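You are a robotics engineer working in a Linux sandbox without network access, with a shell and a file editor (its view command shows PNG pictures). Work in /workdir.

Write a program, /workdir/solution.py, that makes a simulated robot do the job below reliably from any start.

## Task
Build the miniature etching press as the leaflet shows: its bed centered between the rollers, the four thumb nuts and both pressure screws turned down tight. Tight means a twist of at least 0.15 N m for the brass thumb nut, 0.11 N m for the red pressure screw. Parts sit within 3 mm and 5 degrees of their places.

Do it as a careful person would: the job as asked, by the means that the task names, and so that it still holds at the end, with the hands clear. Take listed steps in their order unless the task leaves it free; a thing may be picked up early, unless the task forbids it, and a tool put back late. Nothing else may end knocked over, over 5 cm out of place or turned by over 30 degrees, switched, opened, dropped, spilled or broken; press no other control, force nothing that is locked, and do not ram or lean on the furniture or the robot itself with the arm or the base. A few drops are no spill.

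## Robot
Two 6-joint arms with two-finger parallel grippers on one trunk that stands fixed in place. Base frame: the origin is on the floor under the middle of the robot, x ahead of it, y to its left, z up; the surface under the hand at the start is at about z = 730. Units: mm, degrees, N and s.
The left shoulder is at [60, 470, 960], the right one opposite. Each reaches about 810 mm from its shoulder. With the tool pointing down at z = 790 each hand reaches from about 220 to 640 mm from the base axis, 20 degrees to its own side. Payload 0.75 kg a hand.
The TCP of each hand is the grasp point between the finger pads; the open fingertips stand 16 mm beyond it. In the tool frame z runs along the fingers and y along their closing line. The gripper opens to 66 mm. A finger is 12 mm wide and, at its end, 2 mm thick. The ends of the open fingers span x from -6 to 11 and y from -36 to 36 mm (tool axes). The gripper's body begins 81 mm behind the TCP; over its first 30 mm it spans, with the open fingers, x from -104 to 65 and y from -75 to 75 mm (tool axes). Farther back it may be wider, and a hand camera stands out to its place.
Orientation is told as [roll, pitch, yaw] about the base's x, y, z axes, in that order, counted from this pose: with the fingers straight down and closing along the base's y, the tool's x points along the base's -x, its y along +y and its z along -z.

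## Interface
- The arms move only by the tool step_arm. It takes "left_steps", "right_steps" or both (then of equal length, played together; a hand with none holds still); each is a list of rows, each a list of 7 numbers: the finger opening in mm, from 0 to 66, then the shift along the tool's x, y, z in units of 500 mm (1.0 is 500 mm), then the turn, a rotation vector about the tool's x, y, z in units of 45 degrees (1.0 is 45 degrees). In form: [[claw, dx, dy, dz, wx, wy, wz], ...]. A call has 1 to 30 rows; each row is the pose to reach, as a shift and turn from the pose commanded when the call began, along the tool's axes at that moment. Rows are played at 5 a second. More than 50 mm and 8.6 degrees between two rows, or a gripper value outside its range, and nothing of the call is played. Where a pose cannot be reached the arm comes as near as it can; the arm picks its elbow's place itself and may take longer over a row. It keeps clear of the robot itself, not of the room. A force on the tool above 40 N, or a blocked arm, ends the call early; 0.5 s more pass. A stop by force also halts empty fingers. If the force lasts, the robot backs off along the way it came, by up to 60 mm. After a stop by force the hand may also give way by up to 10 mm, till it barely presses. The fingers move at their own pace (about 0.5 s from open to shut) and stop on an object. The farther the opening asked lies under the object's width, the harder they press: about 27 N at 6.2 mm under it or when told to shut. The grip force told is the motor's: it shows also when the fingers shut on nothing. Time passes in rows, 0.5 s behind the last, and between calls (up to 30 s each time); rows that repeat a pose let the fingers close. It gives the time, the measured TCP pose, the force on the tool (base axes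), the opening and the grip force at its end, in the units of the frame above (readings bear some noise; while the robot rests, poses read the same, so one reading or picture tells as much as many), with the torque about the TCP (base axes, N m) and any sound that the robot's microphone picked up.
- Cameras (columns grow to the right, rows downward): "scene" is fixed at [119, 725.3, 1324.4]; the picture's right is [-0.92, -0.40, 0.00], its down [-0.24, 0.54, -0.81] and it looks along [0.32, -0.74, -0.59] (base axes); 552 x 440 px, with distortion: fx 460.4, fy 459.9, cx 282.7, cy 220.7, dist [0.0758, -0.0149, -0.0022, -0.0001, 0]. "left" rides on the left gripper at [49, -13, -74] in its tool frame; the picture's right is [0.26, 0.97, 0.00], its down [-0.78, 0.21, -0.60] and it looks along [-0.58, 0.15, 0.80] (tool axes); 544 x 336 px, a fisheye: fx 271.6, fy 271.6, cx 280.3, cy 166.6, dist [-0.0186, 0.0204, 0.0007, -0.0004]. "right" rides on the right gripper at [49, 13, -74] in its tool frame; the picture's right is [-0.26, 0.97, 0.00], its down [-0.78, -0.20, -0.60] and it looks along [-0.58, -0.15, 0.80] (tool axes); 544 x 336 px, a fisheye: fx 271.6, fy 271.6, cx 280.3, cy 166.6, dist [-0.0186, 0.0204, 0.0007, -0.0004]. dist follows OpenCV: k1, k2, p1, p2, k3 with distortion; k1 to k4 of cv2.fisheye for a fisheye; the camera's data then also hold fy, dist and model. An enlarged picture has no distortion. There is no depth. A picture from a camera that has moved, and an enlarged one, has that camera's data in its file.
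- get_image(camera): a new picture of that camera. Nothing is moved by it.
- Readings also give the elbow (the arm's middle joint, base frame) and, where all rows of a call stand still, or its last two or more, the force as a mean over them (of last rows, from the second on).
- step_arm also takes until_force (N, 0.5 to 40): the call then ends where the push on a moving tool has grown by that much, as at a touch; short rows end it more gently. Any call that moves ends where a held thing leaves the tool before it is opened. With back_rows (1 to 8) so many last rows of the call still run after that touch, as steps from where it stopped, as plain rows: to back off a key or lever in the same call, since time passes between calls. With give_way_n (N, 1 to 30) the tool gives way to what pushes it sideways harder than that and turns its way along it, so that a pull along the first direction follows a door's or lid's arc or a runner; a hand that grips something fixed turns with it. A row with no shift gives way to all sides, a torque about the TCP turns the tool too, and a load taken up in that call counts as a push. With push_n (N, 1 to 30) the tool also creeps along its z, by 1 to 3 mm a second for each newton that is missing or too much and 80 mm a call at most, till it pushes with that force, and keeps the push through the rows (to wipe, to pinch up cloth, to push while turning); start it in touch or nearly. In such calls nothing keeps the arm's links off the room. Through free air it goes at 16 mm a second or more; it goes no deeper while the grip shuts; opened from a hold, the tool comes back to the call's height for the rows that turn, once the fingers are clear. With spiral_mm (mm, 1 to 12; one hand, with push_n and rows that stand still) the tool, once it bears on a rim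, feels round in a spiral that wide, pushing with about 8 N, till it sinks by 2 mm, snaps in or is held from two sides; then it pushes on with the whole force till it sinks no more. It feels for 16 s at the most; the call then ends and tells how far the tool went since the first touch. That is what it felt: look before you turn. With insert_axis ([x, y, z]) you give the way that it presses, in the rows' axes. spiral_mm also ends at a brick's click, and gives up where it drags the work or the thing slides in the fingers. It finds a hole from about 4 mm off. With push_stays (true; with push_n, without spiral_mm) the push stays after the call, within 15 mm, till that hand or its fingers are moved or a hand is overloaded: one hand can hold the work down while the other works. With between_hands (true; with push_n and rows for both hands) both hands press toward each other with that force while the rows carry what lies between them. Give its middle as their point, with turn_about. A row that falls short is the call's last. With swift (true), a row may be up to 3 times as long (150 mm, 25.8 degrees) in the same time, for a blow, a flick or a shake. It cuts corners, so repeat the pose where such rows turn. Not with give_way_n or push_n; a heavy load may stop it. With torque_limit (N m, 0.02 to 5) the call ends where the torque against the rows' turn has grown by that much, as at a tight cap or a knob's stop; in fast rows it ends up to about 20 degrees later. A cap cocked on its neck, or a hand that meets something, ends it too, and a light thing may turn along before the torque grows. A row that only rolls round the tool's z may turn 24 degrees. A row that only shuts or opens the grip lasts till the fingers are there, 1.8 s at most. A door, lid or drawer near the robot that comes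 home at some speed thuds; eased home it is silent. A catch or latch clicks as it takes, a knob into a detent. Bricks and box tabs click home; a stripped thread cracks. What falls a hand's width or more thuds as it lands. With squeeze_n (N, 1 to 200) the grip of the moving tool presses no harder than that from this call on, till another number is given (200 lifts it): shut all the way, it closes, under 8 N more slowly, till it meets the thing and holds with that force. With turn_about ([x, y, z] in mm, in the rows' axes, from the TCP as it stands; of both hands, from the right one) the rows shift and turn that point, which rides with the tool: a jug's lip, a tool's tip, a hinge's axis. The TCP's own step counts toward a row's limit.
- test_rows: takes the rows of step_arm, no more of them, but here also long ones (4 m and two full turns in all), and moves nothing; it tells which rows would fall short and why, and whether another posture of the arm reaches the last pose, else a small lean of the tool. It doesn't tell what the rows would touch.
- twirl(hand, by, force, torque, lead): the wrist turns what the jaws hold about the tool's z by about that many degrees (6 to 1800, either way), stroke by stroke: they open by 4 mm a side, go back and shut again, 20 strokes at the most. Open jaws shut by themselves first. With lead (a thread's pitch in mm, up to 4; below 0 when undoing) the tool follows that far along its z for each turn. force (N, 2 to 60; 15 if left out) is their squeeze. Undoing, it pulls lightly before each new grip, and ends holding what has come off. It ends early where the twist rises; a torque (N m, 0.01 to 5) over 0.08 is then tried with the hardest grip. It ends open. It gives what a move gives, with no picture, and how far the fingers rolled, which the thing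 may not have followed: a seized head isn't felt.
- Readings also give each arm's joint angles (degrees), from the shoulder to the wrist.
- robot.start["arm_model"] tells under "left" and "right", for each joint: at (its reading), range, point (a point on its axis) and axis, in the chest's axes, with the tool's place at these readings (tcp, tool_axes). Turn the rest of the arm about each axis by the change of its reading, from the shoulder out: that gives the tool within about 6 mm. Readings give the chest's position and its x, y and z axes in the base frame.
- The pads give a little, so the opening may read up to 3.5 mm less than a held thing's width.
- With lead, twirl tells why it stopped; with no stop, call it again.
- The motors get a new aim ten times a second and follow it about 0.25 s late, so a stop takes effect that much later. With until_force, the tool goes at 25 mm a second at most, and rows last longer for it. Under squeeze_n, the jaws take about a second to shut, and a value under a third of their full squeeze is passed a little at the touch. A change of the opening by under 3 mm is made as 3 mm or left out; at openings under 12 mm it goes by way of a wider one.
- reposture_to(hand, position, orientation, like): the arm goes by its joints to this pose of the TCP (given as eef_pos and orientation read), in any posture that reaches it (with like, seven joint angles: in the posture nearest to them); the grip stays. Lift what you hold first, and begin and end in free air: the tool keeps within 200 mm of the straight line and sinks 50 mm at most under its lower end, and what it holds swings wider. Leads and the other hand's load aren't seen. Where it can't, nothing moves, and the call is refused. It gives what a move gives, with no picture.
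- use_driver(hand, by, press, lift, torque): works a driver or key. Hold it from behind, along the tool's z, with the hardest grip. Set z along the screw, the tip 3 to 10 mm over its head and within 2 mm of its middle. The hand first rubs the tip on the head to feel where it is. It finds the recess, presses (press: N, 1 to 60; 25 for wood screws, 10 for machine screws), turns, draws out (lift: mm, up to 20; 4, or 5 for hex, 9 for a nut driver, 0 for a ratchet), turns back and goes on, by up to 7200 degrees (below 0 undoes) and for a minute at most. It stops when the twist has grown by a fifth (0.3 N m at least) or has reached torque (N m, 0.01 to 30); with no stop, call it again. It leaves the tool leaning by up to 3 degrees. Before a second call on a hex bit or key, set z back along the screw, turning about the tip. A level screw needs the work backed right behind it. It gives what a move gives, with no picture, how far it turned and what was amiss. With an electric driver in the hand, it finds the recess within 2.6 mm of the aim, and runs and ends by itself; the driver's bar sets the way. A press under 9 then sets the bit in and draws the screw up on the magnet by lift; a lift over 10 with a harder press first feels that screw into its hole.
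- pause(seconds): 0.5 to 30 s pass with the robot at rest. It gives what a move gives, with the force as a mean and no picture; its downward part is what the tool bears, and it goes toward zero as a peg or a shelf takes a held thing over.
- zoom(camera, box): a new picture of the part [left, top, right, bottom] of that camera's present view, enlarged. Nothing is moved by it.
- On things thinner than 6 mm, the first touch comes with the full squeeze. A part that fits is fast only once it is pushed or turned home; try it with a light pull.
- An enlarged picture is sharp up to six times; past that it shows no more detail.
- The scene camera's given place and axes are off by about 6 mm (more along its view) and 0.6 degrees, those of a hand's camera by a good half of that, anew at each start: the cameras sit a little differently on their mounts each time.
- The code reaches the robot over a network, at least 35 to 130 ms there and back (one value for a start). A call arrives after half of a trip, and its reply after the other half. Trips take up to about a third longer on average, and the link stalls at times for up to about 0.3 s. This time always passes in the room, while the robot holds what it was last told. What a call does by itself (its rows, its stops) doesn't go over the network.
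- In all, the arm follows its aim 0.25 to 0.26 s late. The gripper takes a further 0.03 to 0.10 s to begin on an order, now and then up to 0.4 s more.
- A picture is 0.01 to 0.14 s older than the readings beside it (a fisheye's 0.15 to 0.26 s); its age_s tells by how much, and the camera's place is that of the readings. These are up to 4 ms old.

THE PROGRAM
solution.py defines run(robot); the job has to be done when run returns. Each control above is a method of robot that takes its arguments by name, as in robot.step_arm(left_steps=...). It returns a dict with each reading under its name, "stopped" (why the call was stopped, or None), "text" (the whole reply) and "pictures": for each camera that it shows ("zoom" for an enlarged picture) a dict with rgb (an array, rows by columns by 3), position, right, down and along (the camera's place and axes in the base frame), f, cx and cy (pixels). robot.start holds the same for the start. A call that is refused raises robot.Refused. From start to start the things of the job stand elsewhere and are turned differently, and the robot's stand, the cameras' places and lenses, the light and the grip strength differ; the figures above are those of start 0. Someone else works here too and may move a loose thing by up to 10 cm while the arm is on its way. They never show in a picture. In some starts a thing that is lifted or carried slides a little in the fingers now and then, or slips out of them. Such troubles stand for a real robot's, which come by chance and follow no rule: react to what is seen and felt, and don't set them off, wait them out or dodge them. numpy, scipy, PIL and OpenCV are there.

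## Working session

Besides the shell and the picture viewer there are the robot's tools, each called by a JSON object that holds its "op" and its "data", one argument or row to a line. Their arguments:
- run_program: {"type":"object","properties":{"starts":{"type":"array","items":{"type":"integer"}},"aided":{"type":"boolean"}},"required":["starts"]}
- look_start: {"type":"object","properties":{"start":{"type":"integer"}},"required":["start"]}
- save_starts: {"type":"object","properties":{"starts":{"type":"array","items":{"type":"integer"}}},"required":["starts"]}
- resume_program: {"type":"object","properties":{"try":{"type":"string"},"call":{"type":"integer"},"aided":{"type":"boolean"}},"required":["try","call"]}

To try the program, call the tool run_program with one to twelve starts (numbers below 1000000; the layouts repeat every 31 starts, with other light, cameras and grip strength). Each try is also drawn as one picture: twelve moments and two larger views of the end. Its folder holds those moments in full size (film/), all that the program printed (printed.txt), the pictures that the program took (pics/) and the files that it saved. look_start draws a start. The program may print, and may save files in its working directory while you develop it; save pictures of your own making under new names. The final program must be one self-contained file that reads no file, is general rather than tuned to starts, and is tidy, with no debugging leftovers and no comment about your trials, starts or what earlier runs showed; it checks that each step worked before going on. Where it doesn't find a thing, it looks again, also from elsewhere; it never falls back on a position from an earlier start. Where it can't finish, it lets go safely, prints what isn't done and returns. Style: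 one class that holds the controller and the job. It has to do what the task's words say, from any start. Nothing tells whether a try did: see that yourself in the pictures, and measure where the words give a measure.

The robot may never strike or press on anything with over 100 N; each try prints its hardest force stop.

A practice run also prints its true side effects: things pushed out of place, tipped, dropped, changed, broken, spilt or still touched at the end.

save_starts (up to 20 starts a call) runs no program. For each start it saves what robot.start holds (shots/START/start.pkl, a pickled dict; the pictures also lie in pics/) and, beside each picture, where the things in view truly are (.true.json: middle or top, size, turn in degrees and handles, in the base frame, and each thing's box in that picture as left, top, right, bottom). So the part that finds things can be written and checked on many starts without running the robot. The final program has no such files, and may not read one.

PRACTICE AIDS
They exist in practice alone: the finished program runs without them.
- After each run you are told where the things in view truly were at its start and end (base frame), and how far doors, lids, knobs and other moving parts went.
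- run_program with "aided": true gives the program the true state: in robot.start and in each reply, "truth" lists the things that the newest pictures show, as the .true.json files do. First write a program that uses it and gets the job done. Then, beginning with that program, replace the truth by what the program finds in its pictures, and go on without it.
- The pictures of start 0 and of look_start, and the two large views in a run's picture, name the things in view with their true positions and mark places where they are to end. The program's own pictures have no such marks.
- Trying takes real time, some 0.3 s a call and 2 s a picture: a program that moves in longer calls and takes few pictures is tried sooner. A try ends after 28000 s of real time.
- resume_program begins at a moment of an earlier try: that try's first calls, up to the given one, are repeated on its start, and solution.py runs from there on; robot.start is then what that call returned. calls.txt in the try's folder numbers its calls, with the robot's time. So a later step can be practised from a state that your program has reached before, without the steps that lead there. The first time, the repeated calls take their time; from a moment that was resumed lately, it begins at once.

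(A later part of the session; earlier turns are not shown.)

View /workdir/pics/a.png

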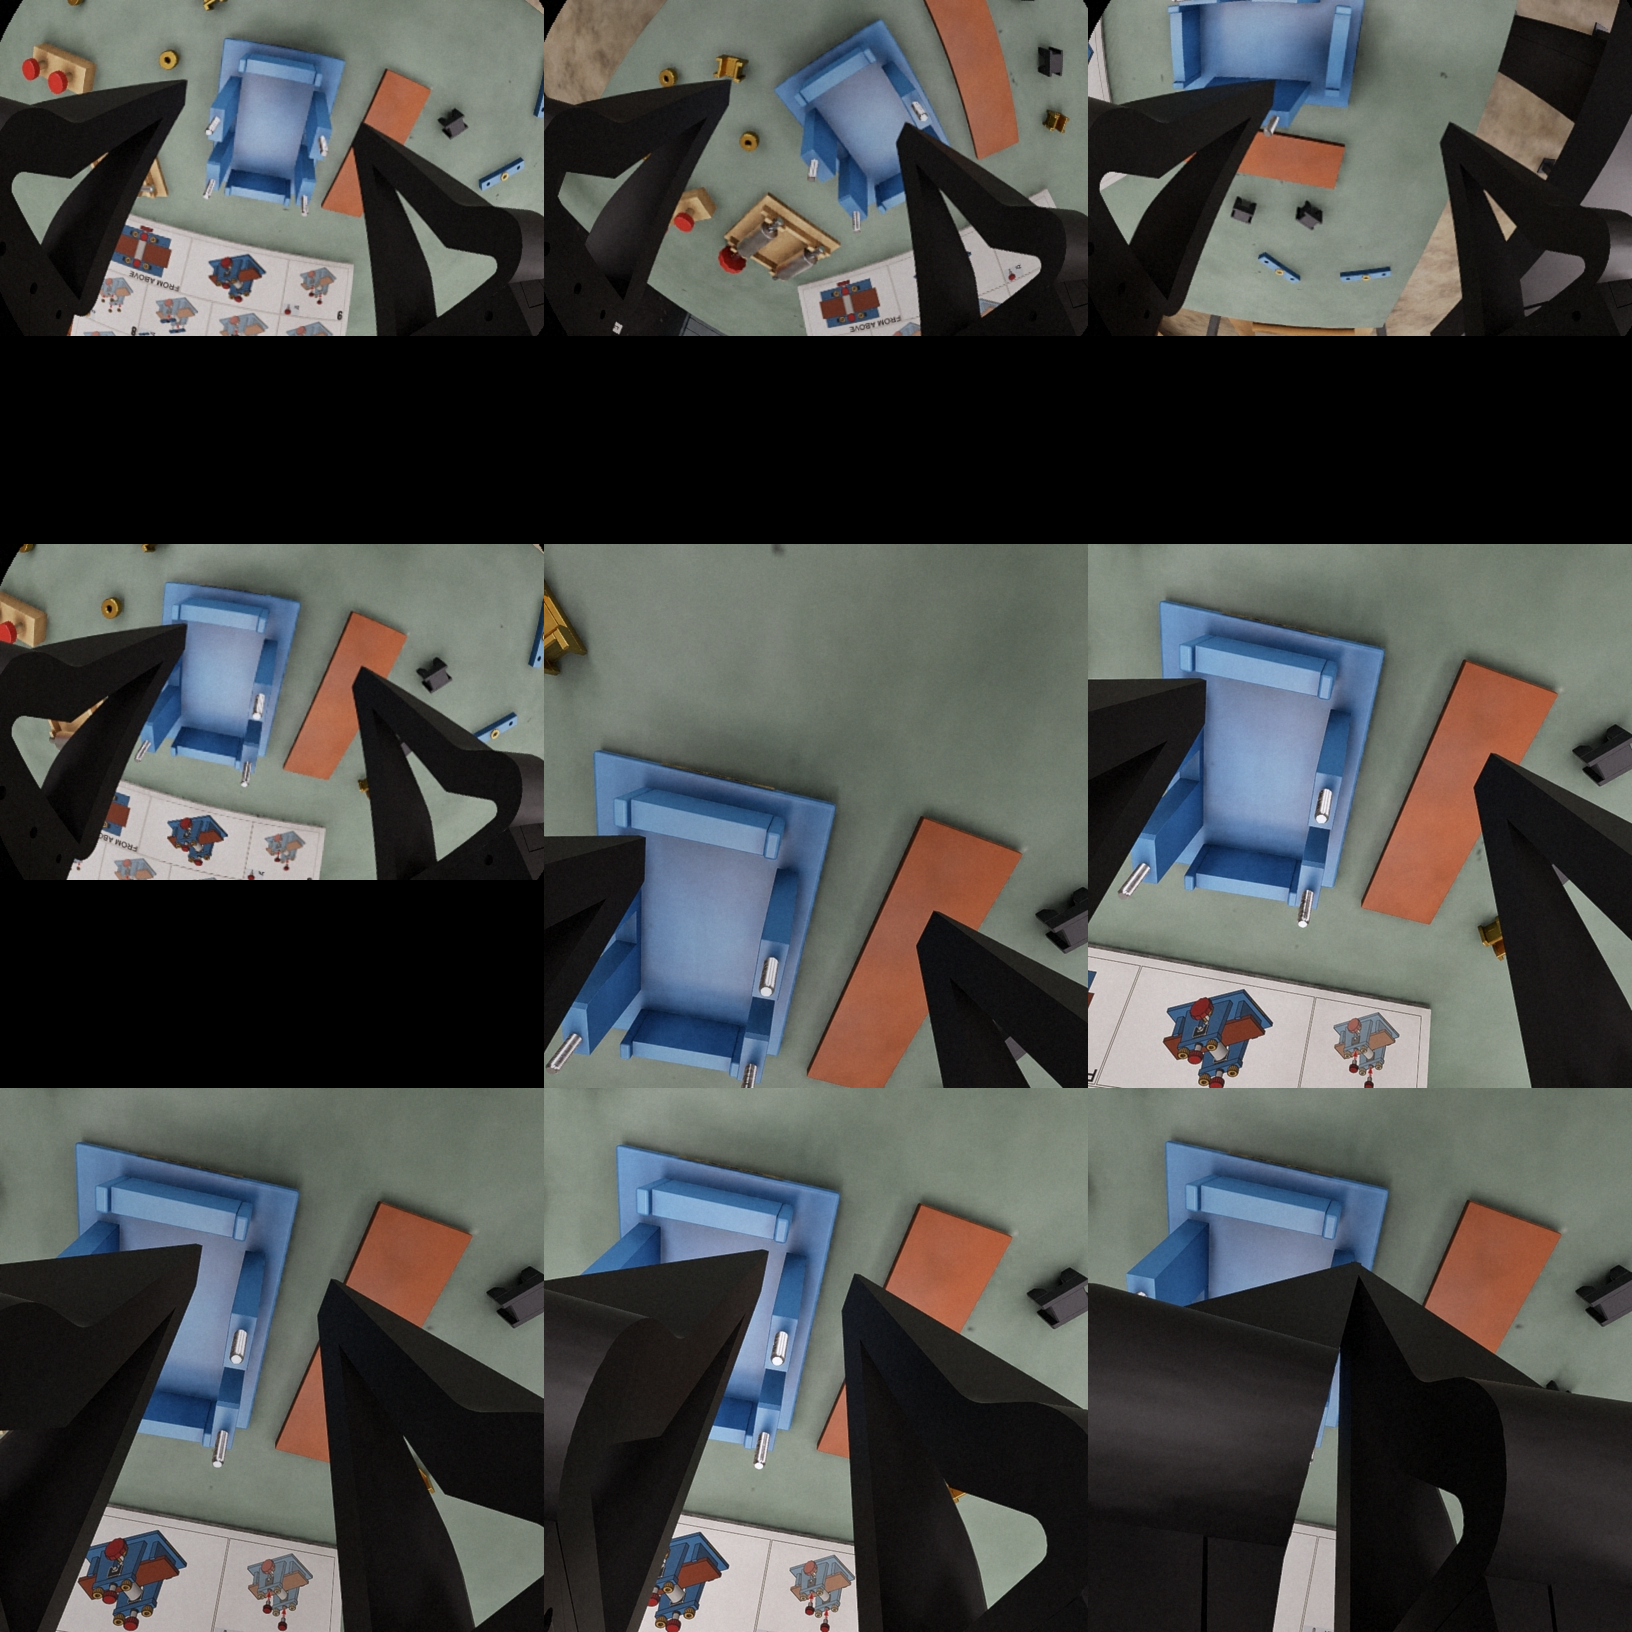

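```bash
cd /workdir
cat > dev/base.py <<'E'
import numpy as np, pickle, time, cv2
from scipy.spatial.transform import Rotation as Rot
R0=np.diag([-1.,1,-1])
SG={'left':-1,'right':1}
SH={'left':np.array([60,470,960.]),'right':np.array([60,-470,960.])}
def rpy(a): return Rot.from_euler('xyz',a,degrees=True).as_matrix()@R0
def Rz(a): a=np.radians(a);c,s=np.cos(a),np.sin(a);return np.array([[c,-s,0],[s,c,0],[0,0,1]])
def Ry(a): a=np.radians(a);c,s=np.cos(a),np.sin(a);return np.array([[c,0,s],[0,1,0],[-s,0,c]])
def Rx(a): a=np.radians(a);c,s=np.cos(a),np.sin(a);return np.array([[1,0,0],[0,c,-s],[0,s,c]])
LT=199.8
def fk(h,q):
    g=SG[h];A=Rz(g*q[0]);B=A@Ry(q[1]);C=B@Ry(q[2]);R=C@Rz(g*q[3])@Ry(q[4])@Rz(g*q[5])
    return SH[h]+B@[60,0,300]+C@[0,0,300]+R[:,2]*LT,R
def ik(h,p,R):
    g=SG[h];w=np.array(p)-R[:,2]*LT-SH[h];az=np.degrees(np.arctan2(w[1],w[0]));r=np.hypot(w[0],w[1]);d=np.linalg.norm(w)
    L=np.hypot(60,300);o=np.degrees(np.arctan2(60,300))
    c=(d*d-L*L-9e4)/(2*L*300)
    if abs(c)>1: return None
    e=np.arccos(c);a=np.degrees(np.arctan2(r,w[2])-np.arctan2(300*np.sin(e),L+300*np.cos(e)))
    q2=a-o;q3=np.degrees(e)+o
    M=(Rz(az)@Ry(q2+q3)).T@R
    return np.array([g*az,q2,q3,g*np.degrees(np.arctan2(M[1,2],M[0,2])),np.degrees(np.arccos(M[2,2])),g*np.degrees(np.arctan2(M[2,1],-M[2,0]))])
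def lean(h,p,yaw,tilt):
    d=np.array(p[:2])-SH[h][:2];d=d/np.linalg.norm(d)
    return Rot.from_rotvec(np.array([d[1],-d[0],0])*tilt,degrees=True).as_matrix()@Rz(yaw)@R0
def reach(h,p,R): return np.linalg.norm(np.array(p)-R[:,2]*LT-SH[h])
def autolean(h,p,yaw,t0=0,lim=575):
    for t in np.arange(t0,70,1.):
        R=lean(h,p,yaw,t)
        if reach(h,p,R)<lim: return R
CAM={'left':(np.array([49,-13,-74.]),np.array([-.58,.15,.8])),'right':(np.array([49,13,-74.]),np.array([-.58,-.15,.8]))}
def project(c,P):
    v=(np.atleast_2d(P)-c['position'])@np.array([c['right'],c['down'],c['along']]).T
    if c.get('model')=='fisheye':
        r=np.hypot(v[:,0],v[:,1])+1e-9;t=np.arctan2(r,v[:,2]);k=c['dist'];td=t*(1+k[0]*t**2+k[1]*t**4+k[2]*t**6+k[3]*t**8)
        return np.c_[c['f']*v[:,0]*td/r+c['cx'],c['fy']*v[:,1]*td/r+c['cy']]
    return np.c_[c['f']*v[:,0]/v[:,2]+c['cx'],c['f']*v[:,1]/v[:,2]+c['cy']]
class B:
    def __init__(s,robot):
        s.r=robot; s.last=robot.start; s.log=[]; s.open={h:66 for h in SG}; s.n=0
        s.cmd={h:s.pose(h) for h in SG}
        for h in s.cmd: s.cmd[h]=(s.cmd[h][0],rpy([0,0,0]))
        s.rec('start',{},robot.start)
    def rec(s,name,kw,r):
        d={k:v for k,v in r.items() if k not in('pictures',)}
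        d['pics']={c:{k:v for k,v in p.items() if k!='rgb'} for c,p in (r.get('pictures') or {}).items()}
        for c,p in (r.get('pictures') or {}).items(): d['pics'][c]['png']=cv2.imencode('.png',np.ascontiguousarray(p['rgb'][:,:,::-1]))[1]
        s.log.append((s.n,name,kw,d,{h:s.cmd[h] for h in s.cmd}))
    def call(s,name,**kw):
        t=time.time()
        r=getattr(s.r,name)(**kw); s.n+=1
        if 'left_eef_pos' in r: s.last=r
        s.rec(name,kw,r); s.log[-1][3]['real']=time.time()-t
        return r
    def pose(s,h): return np.array(s.last[h+'_eef_pos']),rpy(s.last[h+'_orientation'])
    def rows(s,h,poses,**kw):
        p0,Rc=s.cmd[h]
        rows=[[float(x) for x in [s.open[h],*(Rc.T@(p-p0)/500),*(Rot.from_matrix(Rc.T@R).as_rotvec(degrees=True)/45)]] for p,R in poses]
        s.cmd[h]=poses[-1]
        r=s.call('step_arm',**{h+'_steps':rows},**kw)
        if r['stopped']: print('STOP',r['stopped'])
        return r
    def go(s,h,p,R,op=None,step=25,hold=1,joint=False,**kw):
        if op is not None: s.open[h]=op
        p=np.array(p,float);p0,Rc=s.cmd[h]
        w=Rot.from_matrix(Rc.T@R).as_rotvec(degrees=True)
        n=int(max(1,np.ceil(np.linalg.norm(p-p0)/step),np.ceil(np.linalg.norm(w)/7)))
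        if joint:
            q0,q1=ik(h,p0,Rc),ik(h,p,R);n=int(max(n*1.3,np.abs(q1-q0).max()/5))+1
            P=[fk(h,q0+(q1-q0)*k/n) for k in range(1,n+1)]
        else: P=[(p0+(p-p0)*k/n,Rc@Rot.from_rotvec(w*k/n,degrees=True).as_matrix()) for k in range(1,n+1)]
        P+=[P[-1]]*hold
        for i in range(0,len(P),22):
            r=s.rows(h,P[i:i+22],**kw)
            if r['stopped']: break
        return r
    def q(s,h): return np.array(s.last[h+'_joint angles'])[[0,1,3,4,5,6]]
    def show(s,h,tag=''):
        L=s.last; p,R=s.pose(h)
        print(s.n,tag,'t',L['t'],'cmd',s.cmd[h][0].round(1),'err',(p-s.cmd[h][0]).round(1),Rot.from_matrix(R@s.cmd[h][1].T).as_rotvec(degrees=True).round(1),'F',L[h+'_ft_force'],'w',L[h+'_gripper_width'],L[h+'_gripper_force'],'dq',(s.q(h)-ik(h,*s.cmd[h])).round(1))
    def view(s,h,target,yaw,dist,tilt=0,zoom=None,full=True):
        c,a=CAM[h];t=np.array(target,float)
        for tl in np.arange(tilt,70):
            R=lean(h,t,yaw,tl);d=np.array([-.38,0,.925]);p=t-R@(c+d*dist)
            if reach(h,p,R)<585: break
        s.go(h,p,R,joint=True,hold=2);s.show(h,f'view {yaw} {tl}')
        r=s.call('get_image',camera=h)
        if zoom:
            u,v=project(r['pictures'][h],t)[0];k=zoom/dist*271
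            s.call('zoom',camera=h,box=[int(max(0,u-k)),int(max(0,v-k)),int(min(544,u+k)),int(min(336,v+k))])
    def save(s): pickle.dump(s.log,open('log.pkl','wb'))
E
cat > dev/e2.py <<'E'
def run(robot):
    b=B(robot)
    try:
        b.go('right',[300,-380,1000],rpy([0,0,0]),joint=True);b.show('right')
        F=np.array([515,30,780.])
        h='left'
        for yaw,t,d in [(0,0,230),(-45,0,230),(-90,0,230),(-135,20,230),(45,20,230),(-45,35,220),(0,35,220),(-90,35,220)]:
            b.view(h,F,yaw,d,t,zoom=110)
        b.go(h,[350,250,950],rpy([0,0,0]),joint=True)
        for T,sz in [([461,235,741],30),([623,229,739],30),([509,373,736],55)]:
            for yaw,t in [(-30,0),(40,10),(-100,10),(-30,30)]:
                b.view(h,T,yaw,150,t,zoom=sz)
        b.go(h,[300,350,1000],rpy([0,0,0]),joint=True)
        h='right'
        for yaw,t,d in [(0,0,230),(45,0,230),(90,0,230),(45,35,220),(0,35,220)]:
            b.view(h,F,yaw,d,t,zoom=110)
        for T,sz,d in [([387,-50,739],30,150),([347,-114,737],30,150),([482,-220,765],35,150),([567,-182,755],75,190)]:
            for yaw,t in [(30,0),(-40,10),(100,10),(30,30)]:
                b.view(h,T,yaw,d,t,zoom=sz)
        b.go(h,[300,-380,1000],rpy([0,0,0]),joint=True)
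        h='left'
        p=np.array([478,30,880.]);R=lean(h,p,0,20)
        b.go(h,p,R,joint=True,op=0);b.show(h)
        b.go(h,[478,30,775],R,step=10,until_force=20);b.show(h)
        b.call('get_image',camera=h)
        for k in range(1,12):
            r=b.go(h,[478-6*k,30,775],R,step=3);b.show(h)
            if r['stopped']: break
        print(r['text'])
        b.call('get_image',camera=h)
    finally: b.save()
E
cat dev/base.py dev/e2.py > solution.py; python3 - <<'E'
import sys;sys.path.insert(0,'dev')
from base import *
L=pickle.load(open('runs/004_start0/log.pkl','rb'))
for n,name,kw,d,c in L[:24:4]:
  if 'left_eef_pos' in d:
    for h in SG:
        q=np.array(d[h+'_joint angles'])[[0,1,3,4,5,6]];p,R=fk(h,q)
        print(h,(p-d[h+'_eef_pos']).round(1),(ik(h,d[h+'_eef_pos'],rpy(d[h+'_orientation']))-q).round(2))
E
```

```text
left [ 0.3 -0.2 -0.4] [ 0.05 -0.07  0.03 -0.08  0.02  0.05]
right [-0.1  0.4 -0.2] [-0.03 -0.07  0.05 -0.01 -0.01  0.06]
left [-0.1 -0.3 -0.2] [-0.04 -0.38  0.73  0.03 -0.39  0.07]
right [ 0.5  0.4 -0.1] [-0.01 -0.19  0.14 -0.05 -0.04  0.02]
```

{"op": "run_program", "data": {
  "starts": [0]
}}

```text
start 0: the program ran to its end; ended at 230 s after 152 calls; force stops 0; side effects: ep frame is still touched; picture: runs/005_start0/film.png
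truly, at the start (base frame, mm): handwheel roller middle [567.0, -182.0, 755.0], turned -78.0 degrees; miniature press bed middle [525.0, 153.0, 734.0], turned -96.0 degrees; plain steel roller middle [631.0, -158.0, 755.0], turned -78.0 degrees; brass lower bearing middle [387.0, -50.0, 739.0], turned -52.0 degrees; black upper bearing middle [461.0, 235.0, 741.0], turned 49.0 degrees; press bridge middle [509.0, 373.0, 736.0], turned 41.0 degrees; brass lower bearing middle [623.0, 229.0, 739.0], turned 142.0 degrees; black upper bearing middle [547.0, 237.0, 741.0], turned -111.0 degrees; press bridge middle [367.0, 377.0, 736.0], turned -75.0 degrees; brass thumb nut middle [458.0, -87.0, 737.0], turned -87.0 degrees; brass thumb nut middle [347.0, -114.0, 737.0], turned -63.0 degrees; red pressure screw middle [482.0, -220.0, 758.0], turned -107.0 degrees; brass thumb nut middle [387.0, -219.0, 737.0], turned -67.0 degrees; brass thumb nut middle [333.0, -214.0, 737.0], turned -107.0 degrees; red pressure screw middle [467.0, -270.0, 758.0], turned -107.0 degrees; screw block middle [475.0, -245.0, 741.0], turned -107.0 degrees
truly, at the end (base frame, mm): handwheel roller middle [567.0, -182.0, 755.0], turned -78.0 degrees; miniature press bed middle [523.0, 163.0, 734.0], turned -92.0 degrees; plain steel roller middle [631.0, -158.0, 755.0], turned -78.0 degrees; brass lower bearing middle [387.0, -50.0, 739.0], turned -52.0 degrees; black upper bearing middle [461.0, 235.0, 741.0], turned 49.0 degrees; press bridge middle [509.0, 373.0, 736.0], turned 41.0 degrees; brass lower bearing middle [623.0, 229.0, 739.0], turned 142.0 degrees; black upper bearing middle [547.0, 237.0, 741.0], turned -111.0 degrees; press bridge middle [367.0, 377.0, 736.0],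 turned -75.0 degrees; brass thumb nut middle [458.0, -87.0, 737.0], turned -87.0 degrees; brass thumb nut middle [347.0, -114.0, 737.0], turned -63.0 degrees; red pressure screw middle [482.0, -220.0, 758.0], turned -107.0 degrees; brass thumb nut middle [387.0, -219.0, 737.0], turned -67.0 degrees; brass thumb nut middle [333.0, -214.0, 737.0], turned -107.0 degrees; red pressure screw middle [467.0, -270.0, 758.0], turned -107.0 degrees; miniature press frame middle [489.0, 54.0, 782.0], turned -76.0 degrees
 1.4 -0.1] F [-8.7, 10.0, -0.3] w 0.0 20.8 dq [-0.2 -0.1  0.4  0.2  1.5 -0.4]
139  t 217.1 cmd [478.  30. 775.] err [ 2.   1.2 10. ] [ 0.1 -0.2 -0.2] F [0.2, 2.1, 8.0] w 0.0 21.8 dq [-0.2 -0.9 -0.3 -0.1  1.1 -0.5]
141  t 218.4 cmd [472.  30. 775.] err [ 8.3  1.1 10.2] [-0.5 -0.8 -0.1] F [12.9, -9.4, 6.2] w 0.0 21.0 dq [-0.6 -0.4 -1.   0.   0.6 -0.9]
142  t 219.5 cmd [466.  30. 775.] err [14.1  2.1 10.2] [-0.7 -1.5 -0.1] F [19.8, -17.2, 2.6] w 0.0 21.1 dq [-1.1 -0.2 -1.5 -0.2  0.  -1.2]
143  t 220.7 cmd [460.  30. 775.] err [18.1  4.7  9.9] [-0.7 -1.5  0.4] F [21.5, -14.5, 1.0] w 0.0 21.2 dq [-1.5 -0.  -1.7 -0.2  0.2 -1.1]
144  t 222.0 cmd [454.  30. 775.] err [20.8  7.3  9.9] [-0.6 -1.4  0.7] F [20.6, -14.7, 2.0] w 0.0 21.3 dq [-1.9  0.  -1.7 -0.3  0.3 -1.2]
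145  t 223.2 cmd [448.  30. 775.] err [23.1  9.3 10.1] [-0.6 -1.5  1. ] F [21.2, -14.4, 1.7] w 0.0 20.8 dq [-2.2 -0.1 -1.5 -0.3  0.1 -1.2]
146  t 224.3 cmd [442.  30. 775.] err [26.  11.1 10.2] [-0.7 -1.6  1.4] F [21.6, -12.6, 1.3] w 0.0 21.3 dq [-2.6 -0.  -1.6 -0.4  0.1 -1.1]
147  t 225.5 cmd [436.  30. 775.] err [28.2 12.7 10.1] [-0.5 -1.5  1.6] F [22.4, -12.7, 1.6] w 0.0 21.1 dq [-2.8  0.  -1.8 -0.4  0.3 -1.2]
148  t 226.6 cmd [430.  30. 775.] err [30.5 14.6 10. ] [-0.5 -1.6  1.7] F [22.2, -11.7, 1.2] w 0.0 21.6 dq [-3.1  0.  -1.7 -0.4  0.4 -1.3]
149  t 227.8 cmd [424.  30. 775.] err [31.5 16.3  9.9] [-0.5 -1.6  2. ] F [21.9, -12.0, 1.7] w 0.0 21.0 dq [-3.3 -0.1 -1.4 -0.5  0.2 -1.2]
150  t 229.0 cmd [418.  30. 775.] err [34.  17.3  9.9] [-0.4 -1.6  2.2] F [22.8, -10.2, 1.6] w 0.0 21.0 dq [-3.6 -0.  -1.7 -0.6  0.4 -1.3]
151  t 230.1 cmd [412.  30. 775.] err [35.3 18.7 10. ] [-0.5 -1.6  2.4] F [23.5, -9.3, 1.9] w 0.0 21.1 dq [-3.8 -0.1 -1.5 -0.6  0.3 -1.3]
t: 230.1
left_eef_pos: [447.3, 48.7, 785.0]
left_orientation: [-15.4, -15.2, 4.3]
left_ft_force: [23.5, -9.3, 1.9]
left_moment: [0.3, 0.69, -0.5]
left_gripper_width: 0.0
left_gripper_force: 21.1
left_joint angles: [48.2, 43.5, 0.0, 80.1, -3.9, 35.2, 53.1]
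left_elbow: [225.8, 284.0, 1137.0]
right_eef_pos: [301.9, -377.2, 1003.5]
right_orientation: [-0.2, 0.9, 0.8]
right_ft_force: [4.2, 2.1, 0.4]
right_moment: [0.06, -0.06, 0.08]
right_gripper_width: 66.0
right_gripper_force: 0.1
right_joint angles: [20.8, -17.1, 0.0, 118.9, 0.2, 79.2, 20.0]
right_elbow: [31.1, -480.9, 1264.0]
left joints allow a turn about the tool's z of: [230.0, -120.0]
chest position: [0.4, -0.0, 959.8]
chest axes: [[1.0, 0.0, -0.0003], [0.0, 1.0, 0.0001], [0.0003, -0.0001, 1.0]]
```

```bash
cd /workdir
cat > dev/util.py <<'E'
import pickle,cv2,numpy as np,glob
def load(run):
    if not run.startswith('/'): run=glob.glob(f'/workdir/runs/{run}*')[0]
    return pickle.load(open(run+'/log.pkl','rb'))
def pics(L):
    out={};last=None
    for e in L:
        n,name,kw,d,c=e[:5]
        if 'left_eef_pos' in d: last=d
        for k,p in d['pics'].items():
            if 'png' not in p: continue
            p=dict(p);p['rgb']=cv2.imdecode(p['png'],1)[:,:,::-1];p['cam']=kw.get('camera',k);p['read']=last;p['cmd']=c;p['n']=n
            out[n if n else k]=p
    return out
def mont(ims,out='/workdir/pics/a.png',cols=3,scale=1,labels=None,gamma=1):
    ims=[cv2.resize(np.ascontiguousarray(i),None,fx=scale,fy=scale,interpolation=cv2.INTER_AREA if scale<1 else cv2.INTER_CUBIC) for i in ims]
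    w=max(i.shape[1] for i in ims);h=max(i.shape[0] for i in ims);rows=(len(ims)+cols-1)//cols
    M=np.zeros((h*rows,w*cols,3),np.uint8)
    for k,i in enumerate(ims):
        if gamma!=1: i=(255*(i/255.)**gamma).astype(np.uint8)
        if labels is not None: cv2.putText(i,str(labels[k]),(4,18),0,.6,(255,255,0),2)
        M[k//cols*h:k//cols*h+i.shape[0],k%cols*w:k%cols*w+i.shape[1]]=i
    cv2.imwrite(out,M[:,:,::-1])
E
cd dev; python3 - <<'E'
from util import *
P=pics(load('005'))
Z=[k for k,p in P.items() if 'model' not in p and isinstance(k,int)]
print(Z)
mont([P[k]['rgb'] for k in Z[8:17]],labels=Z[8:17],gamma=.6)
mont([P[k]['rgb'] for k in [Z[i] for i in (19,25,28,29,32,33,36,37,40)]],'/workdir/pics/b.png',labels=[Z[i] for i in (19,25,28,29,32,33,36,37,40)],gamma=.8)
E
```

```text
[4, 7, 10, 13, 17, 20, 23, 27, 31, 34, 38, 41, 44, 47, 51, 54, 57, 60, 64, 67, 72, 75, 78, 81, 84, 87, 90, 94, 97, 100, 103, 107, 110, 113, 116, 120, 123, 126, 129, 133, 136]
```

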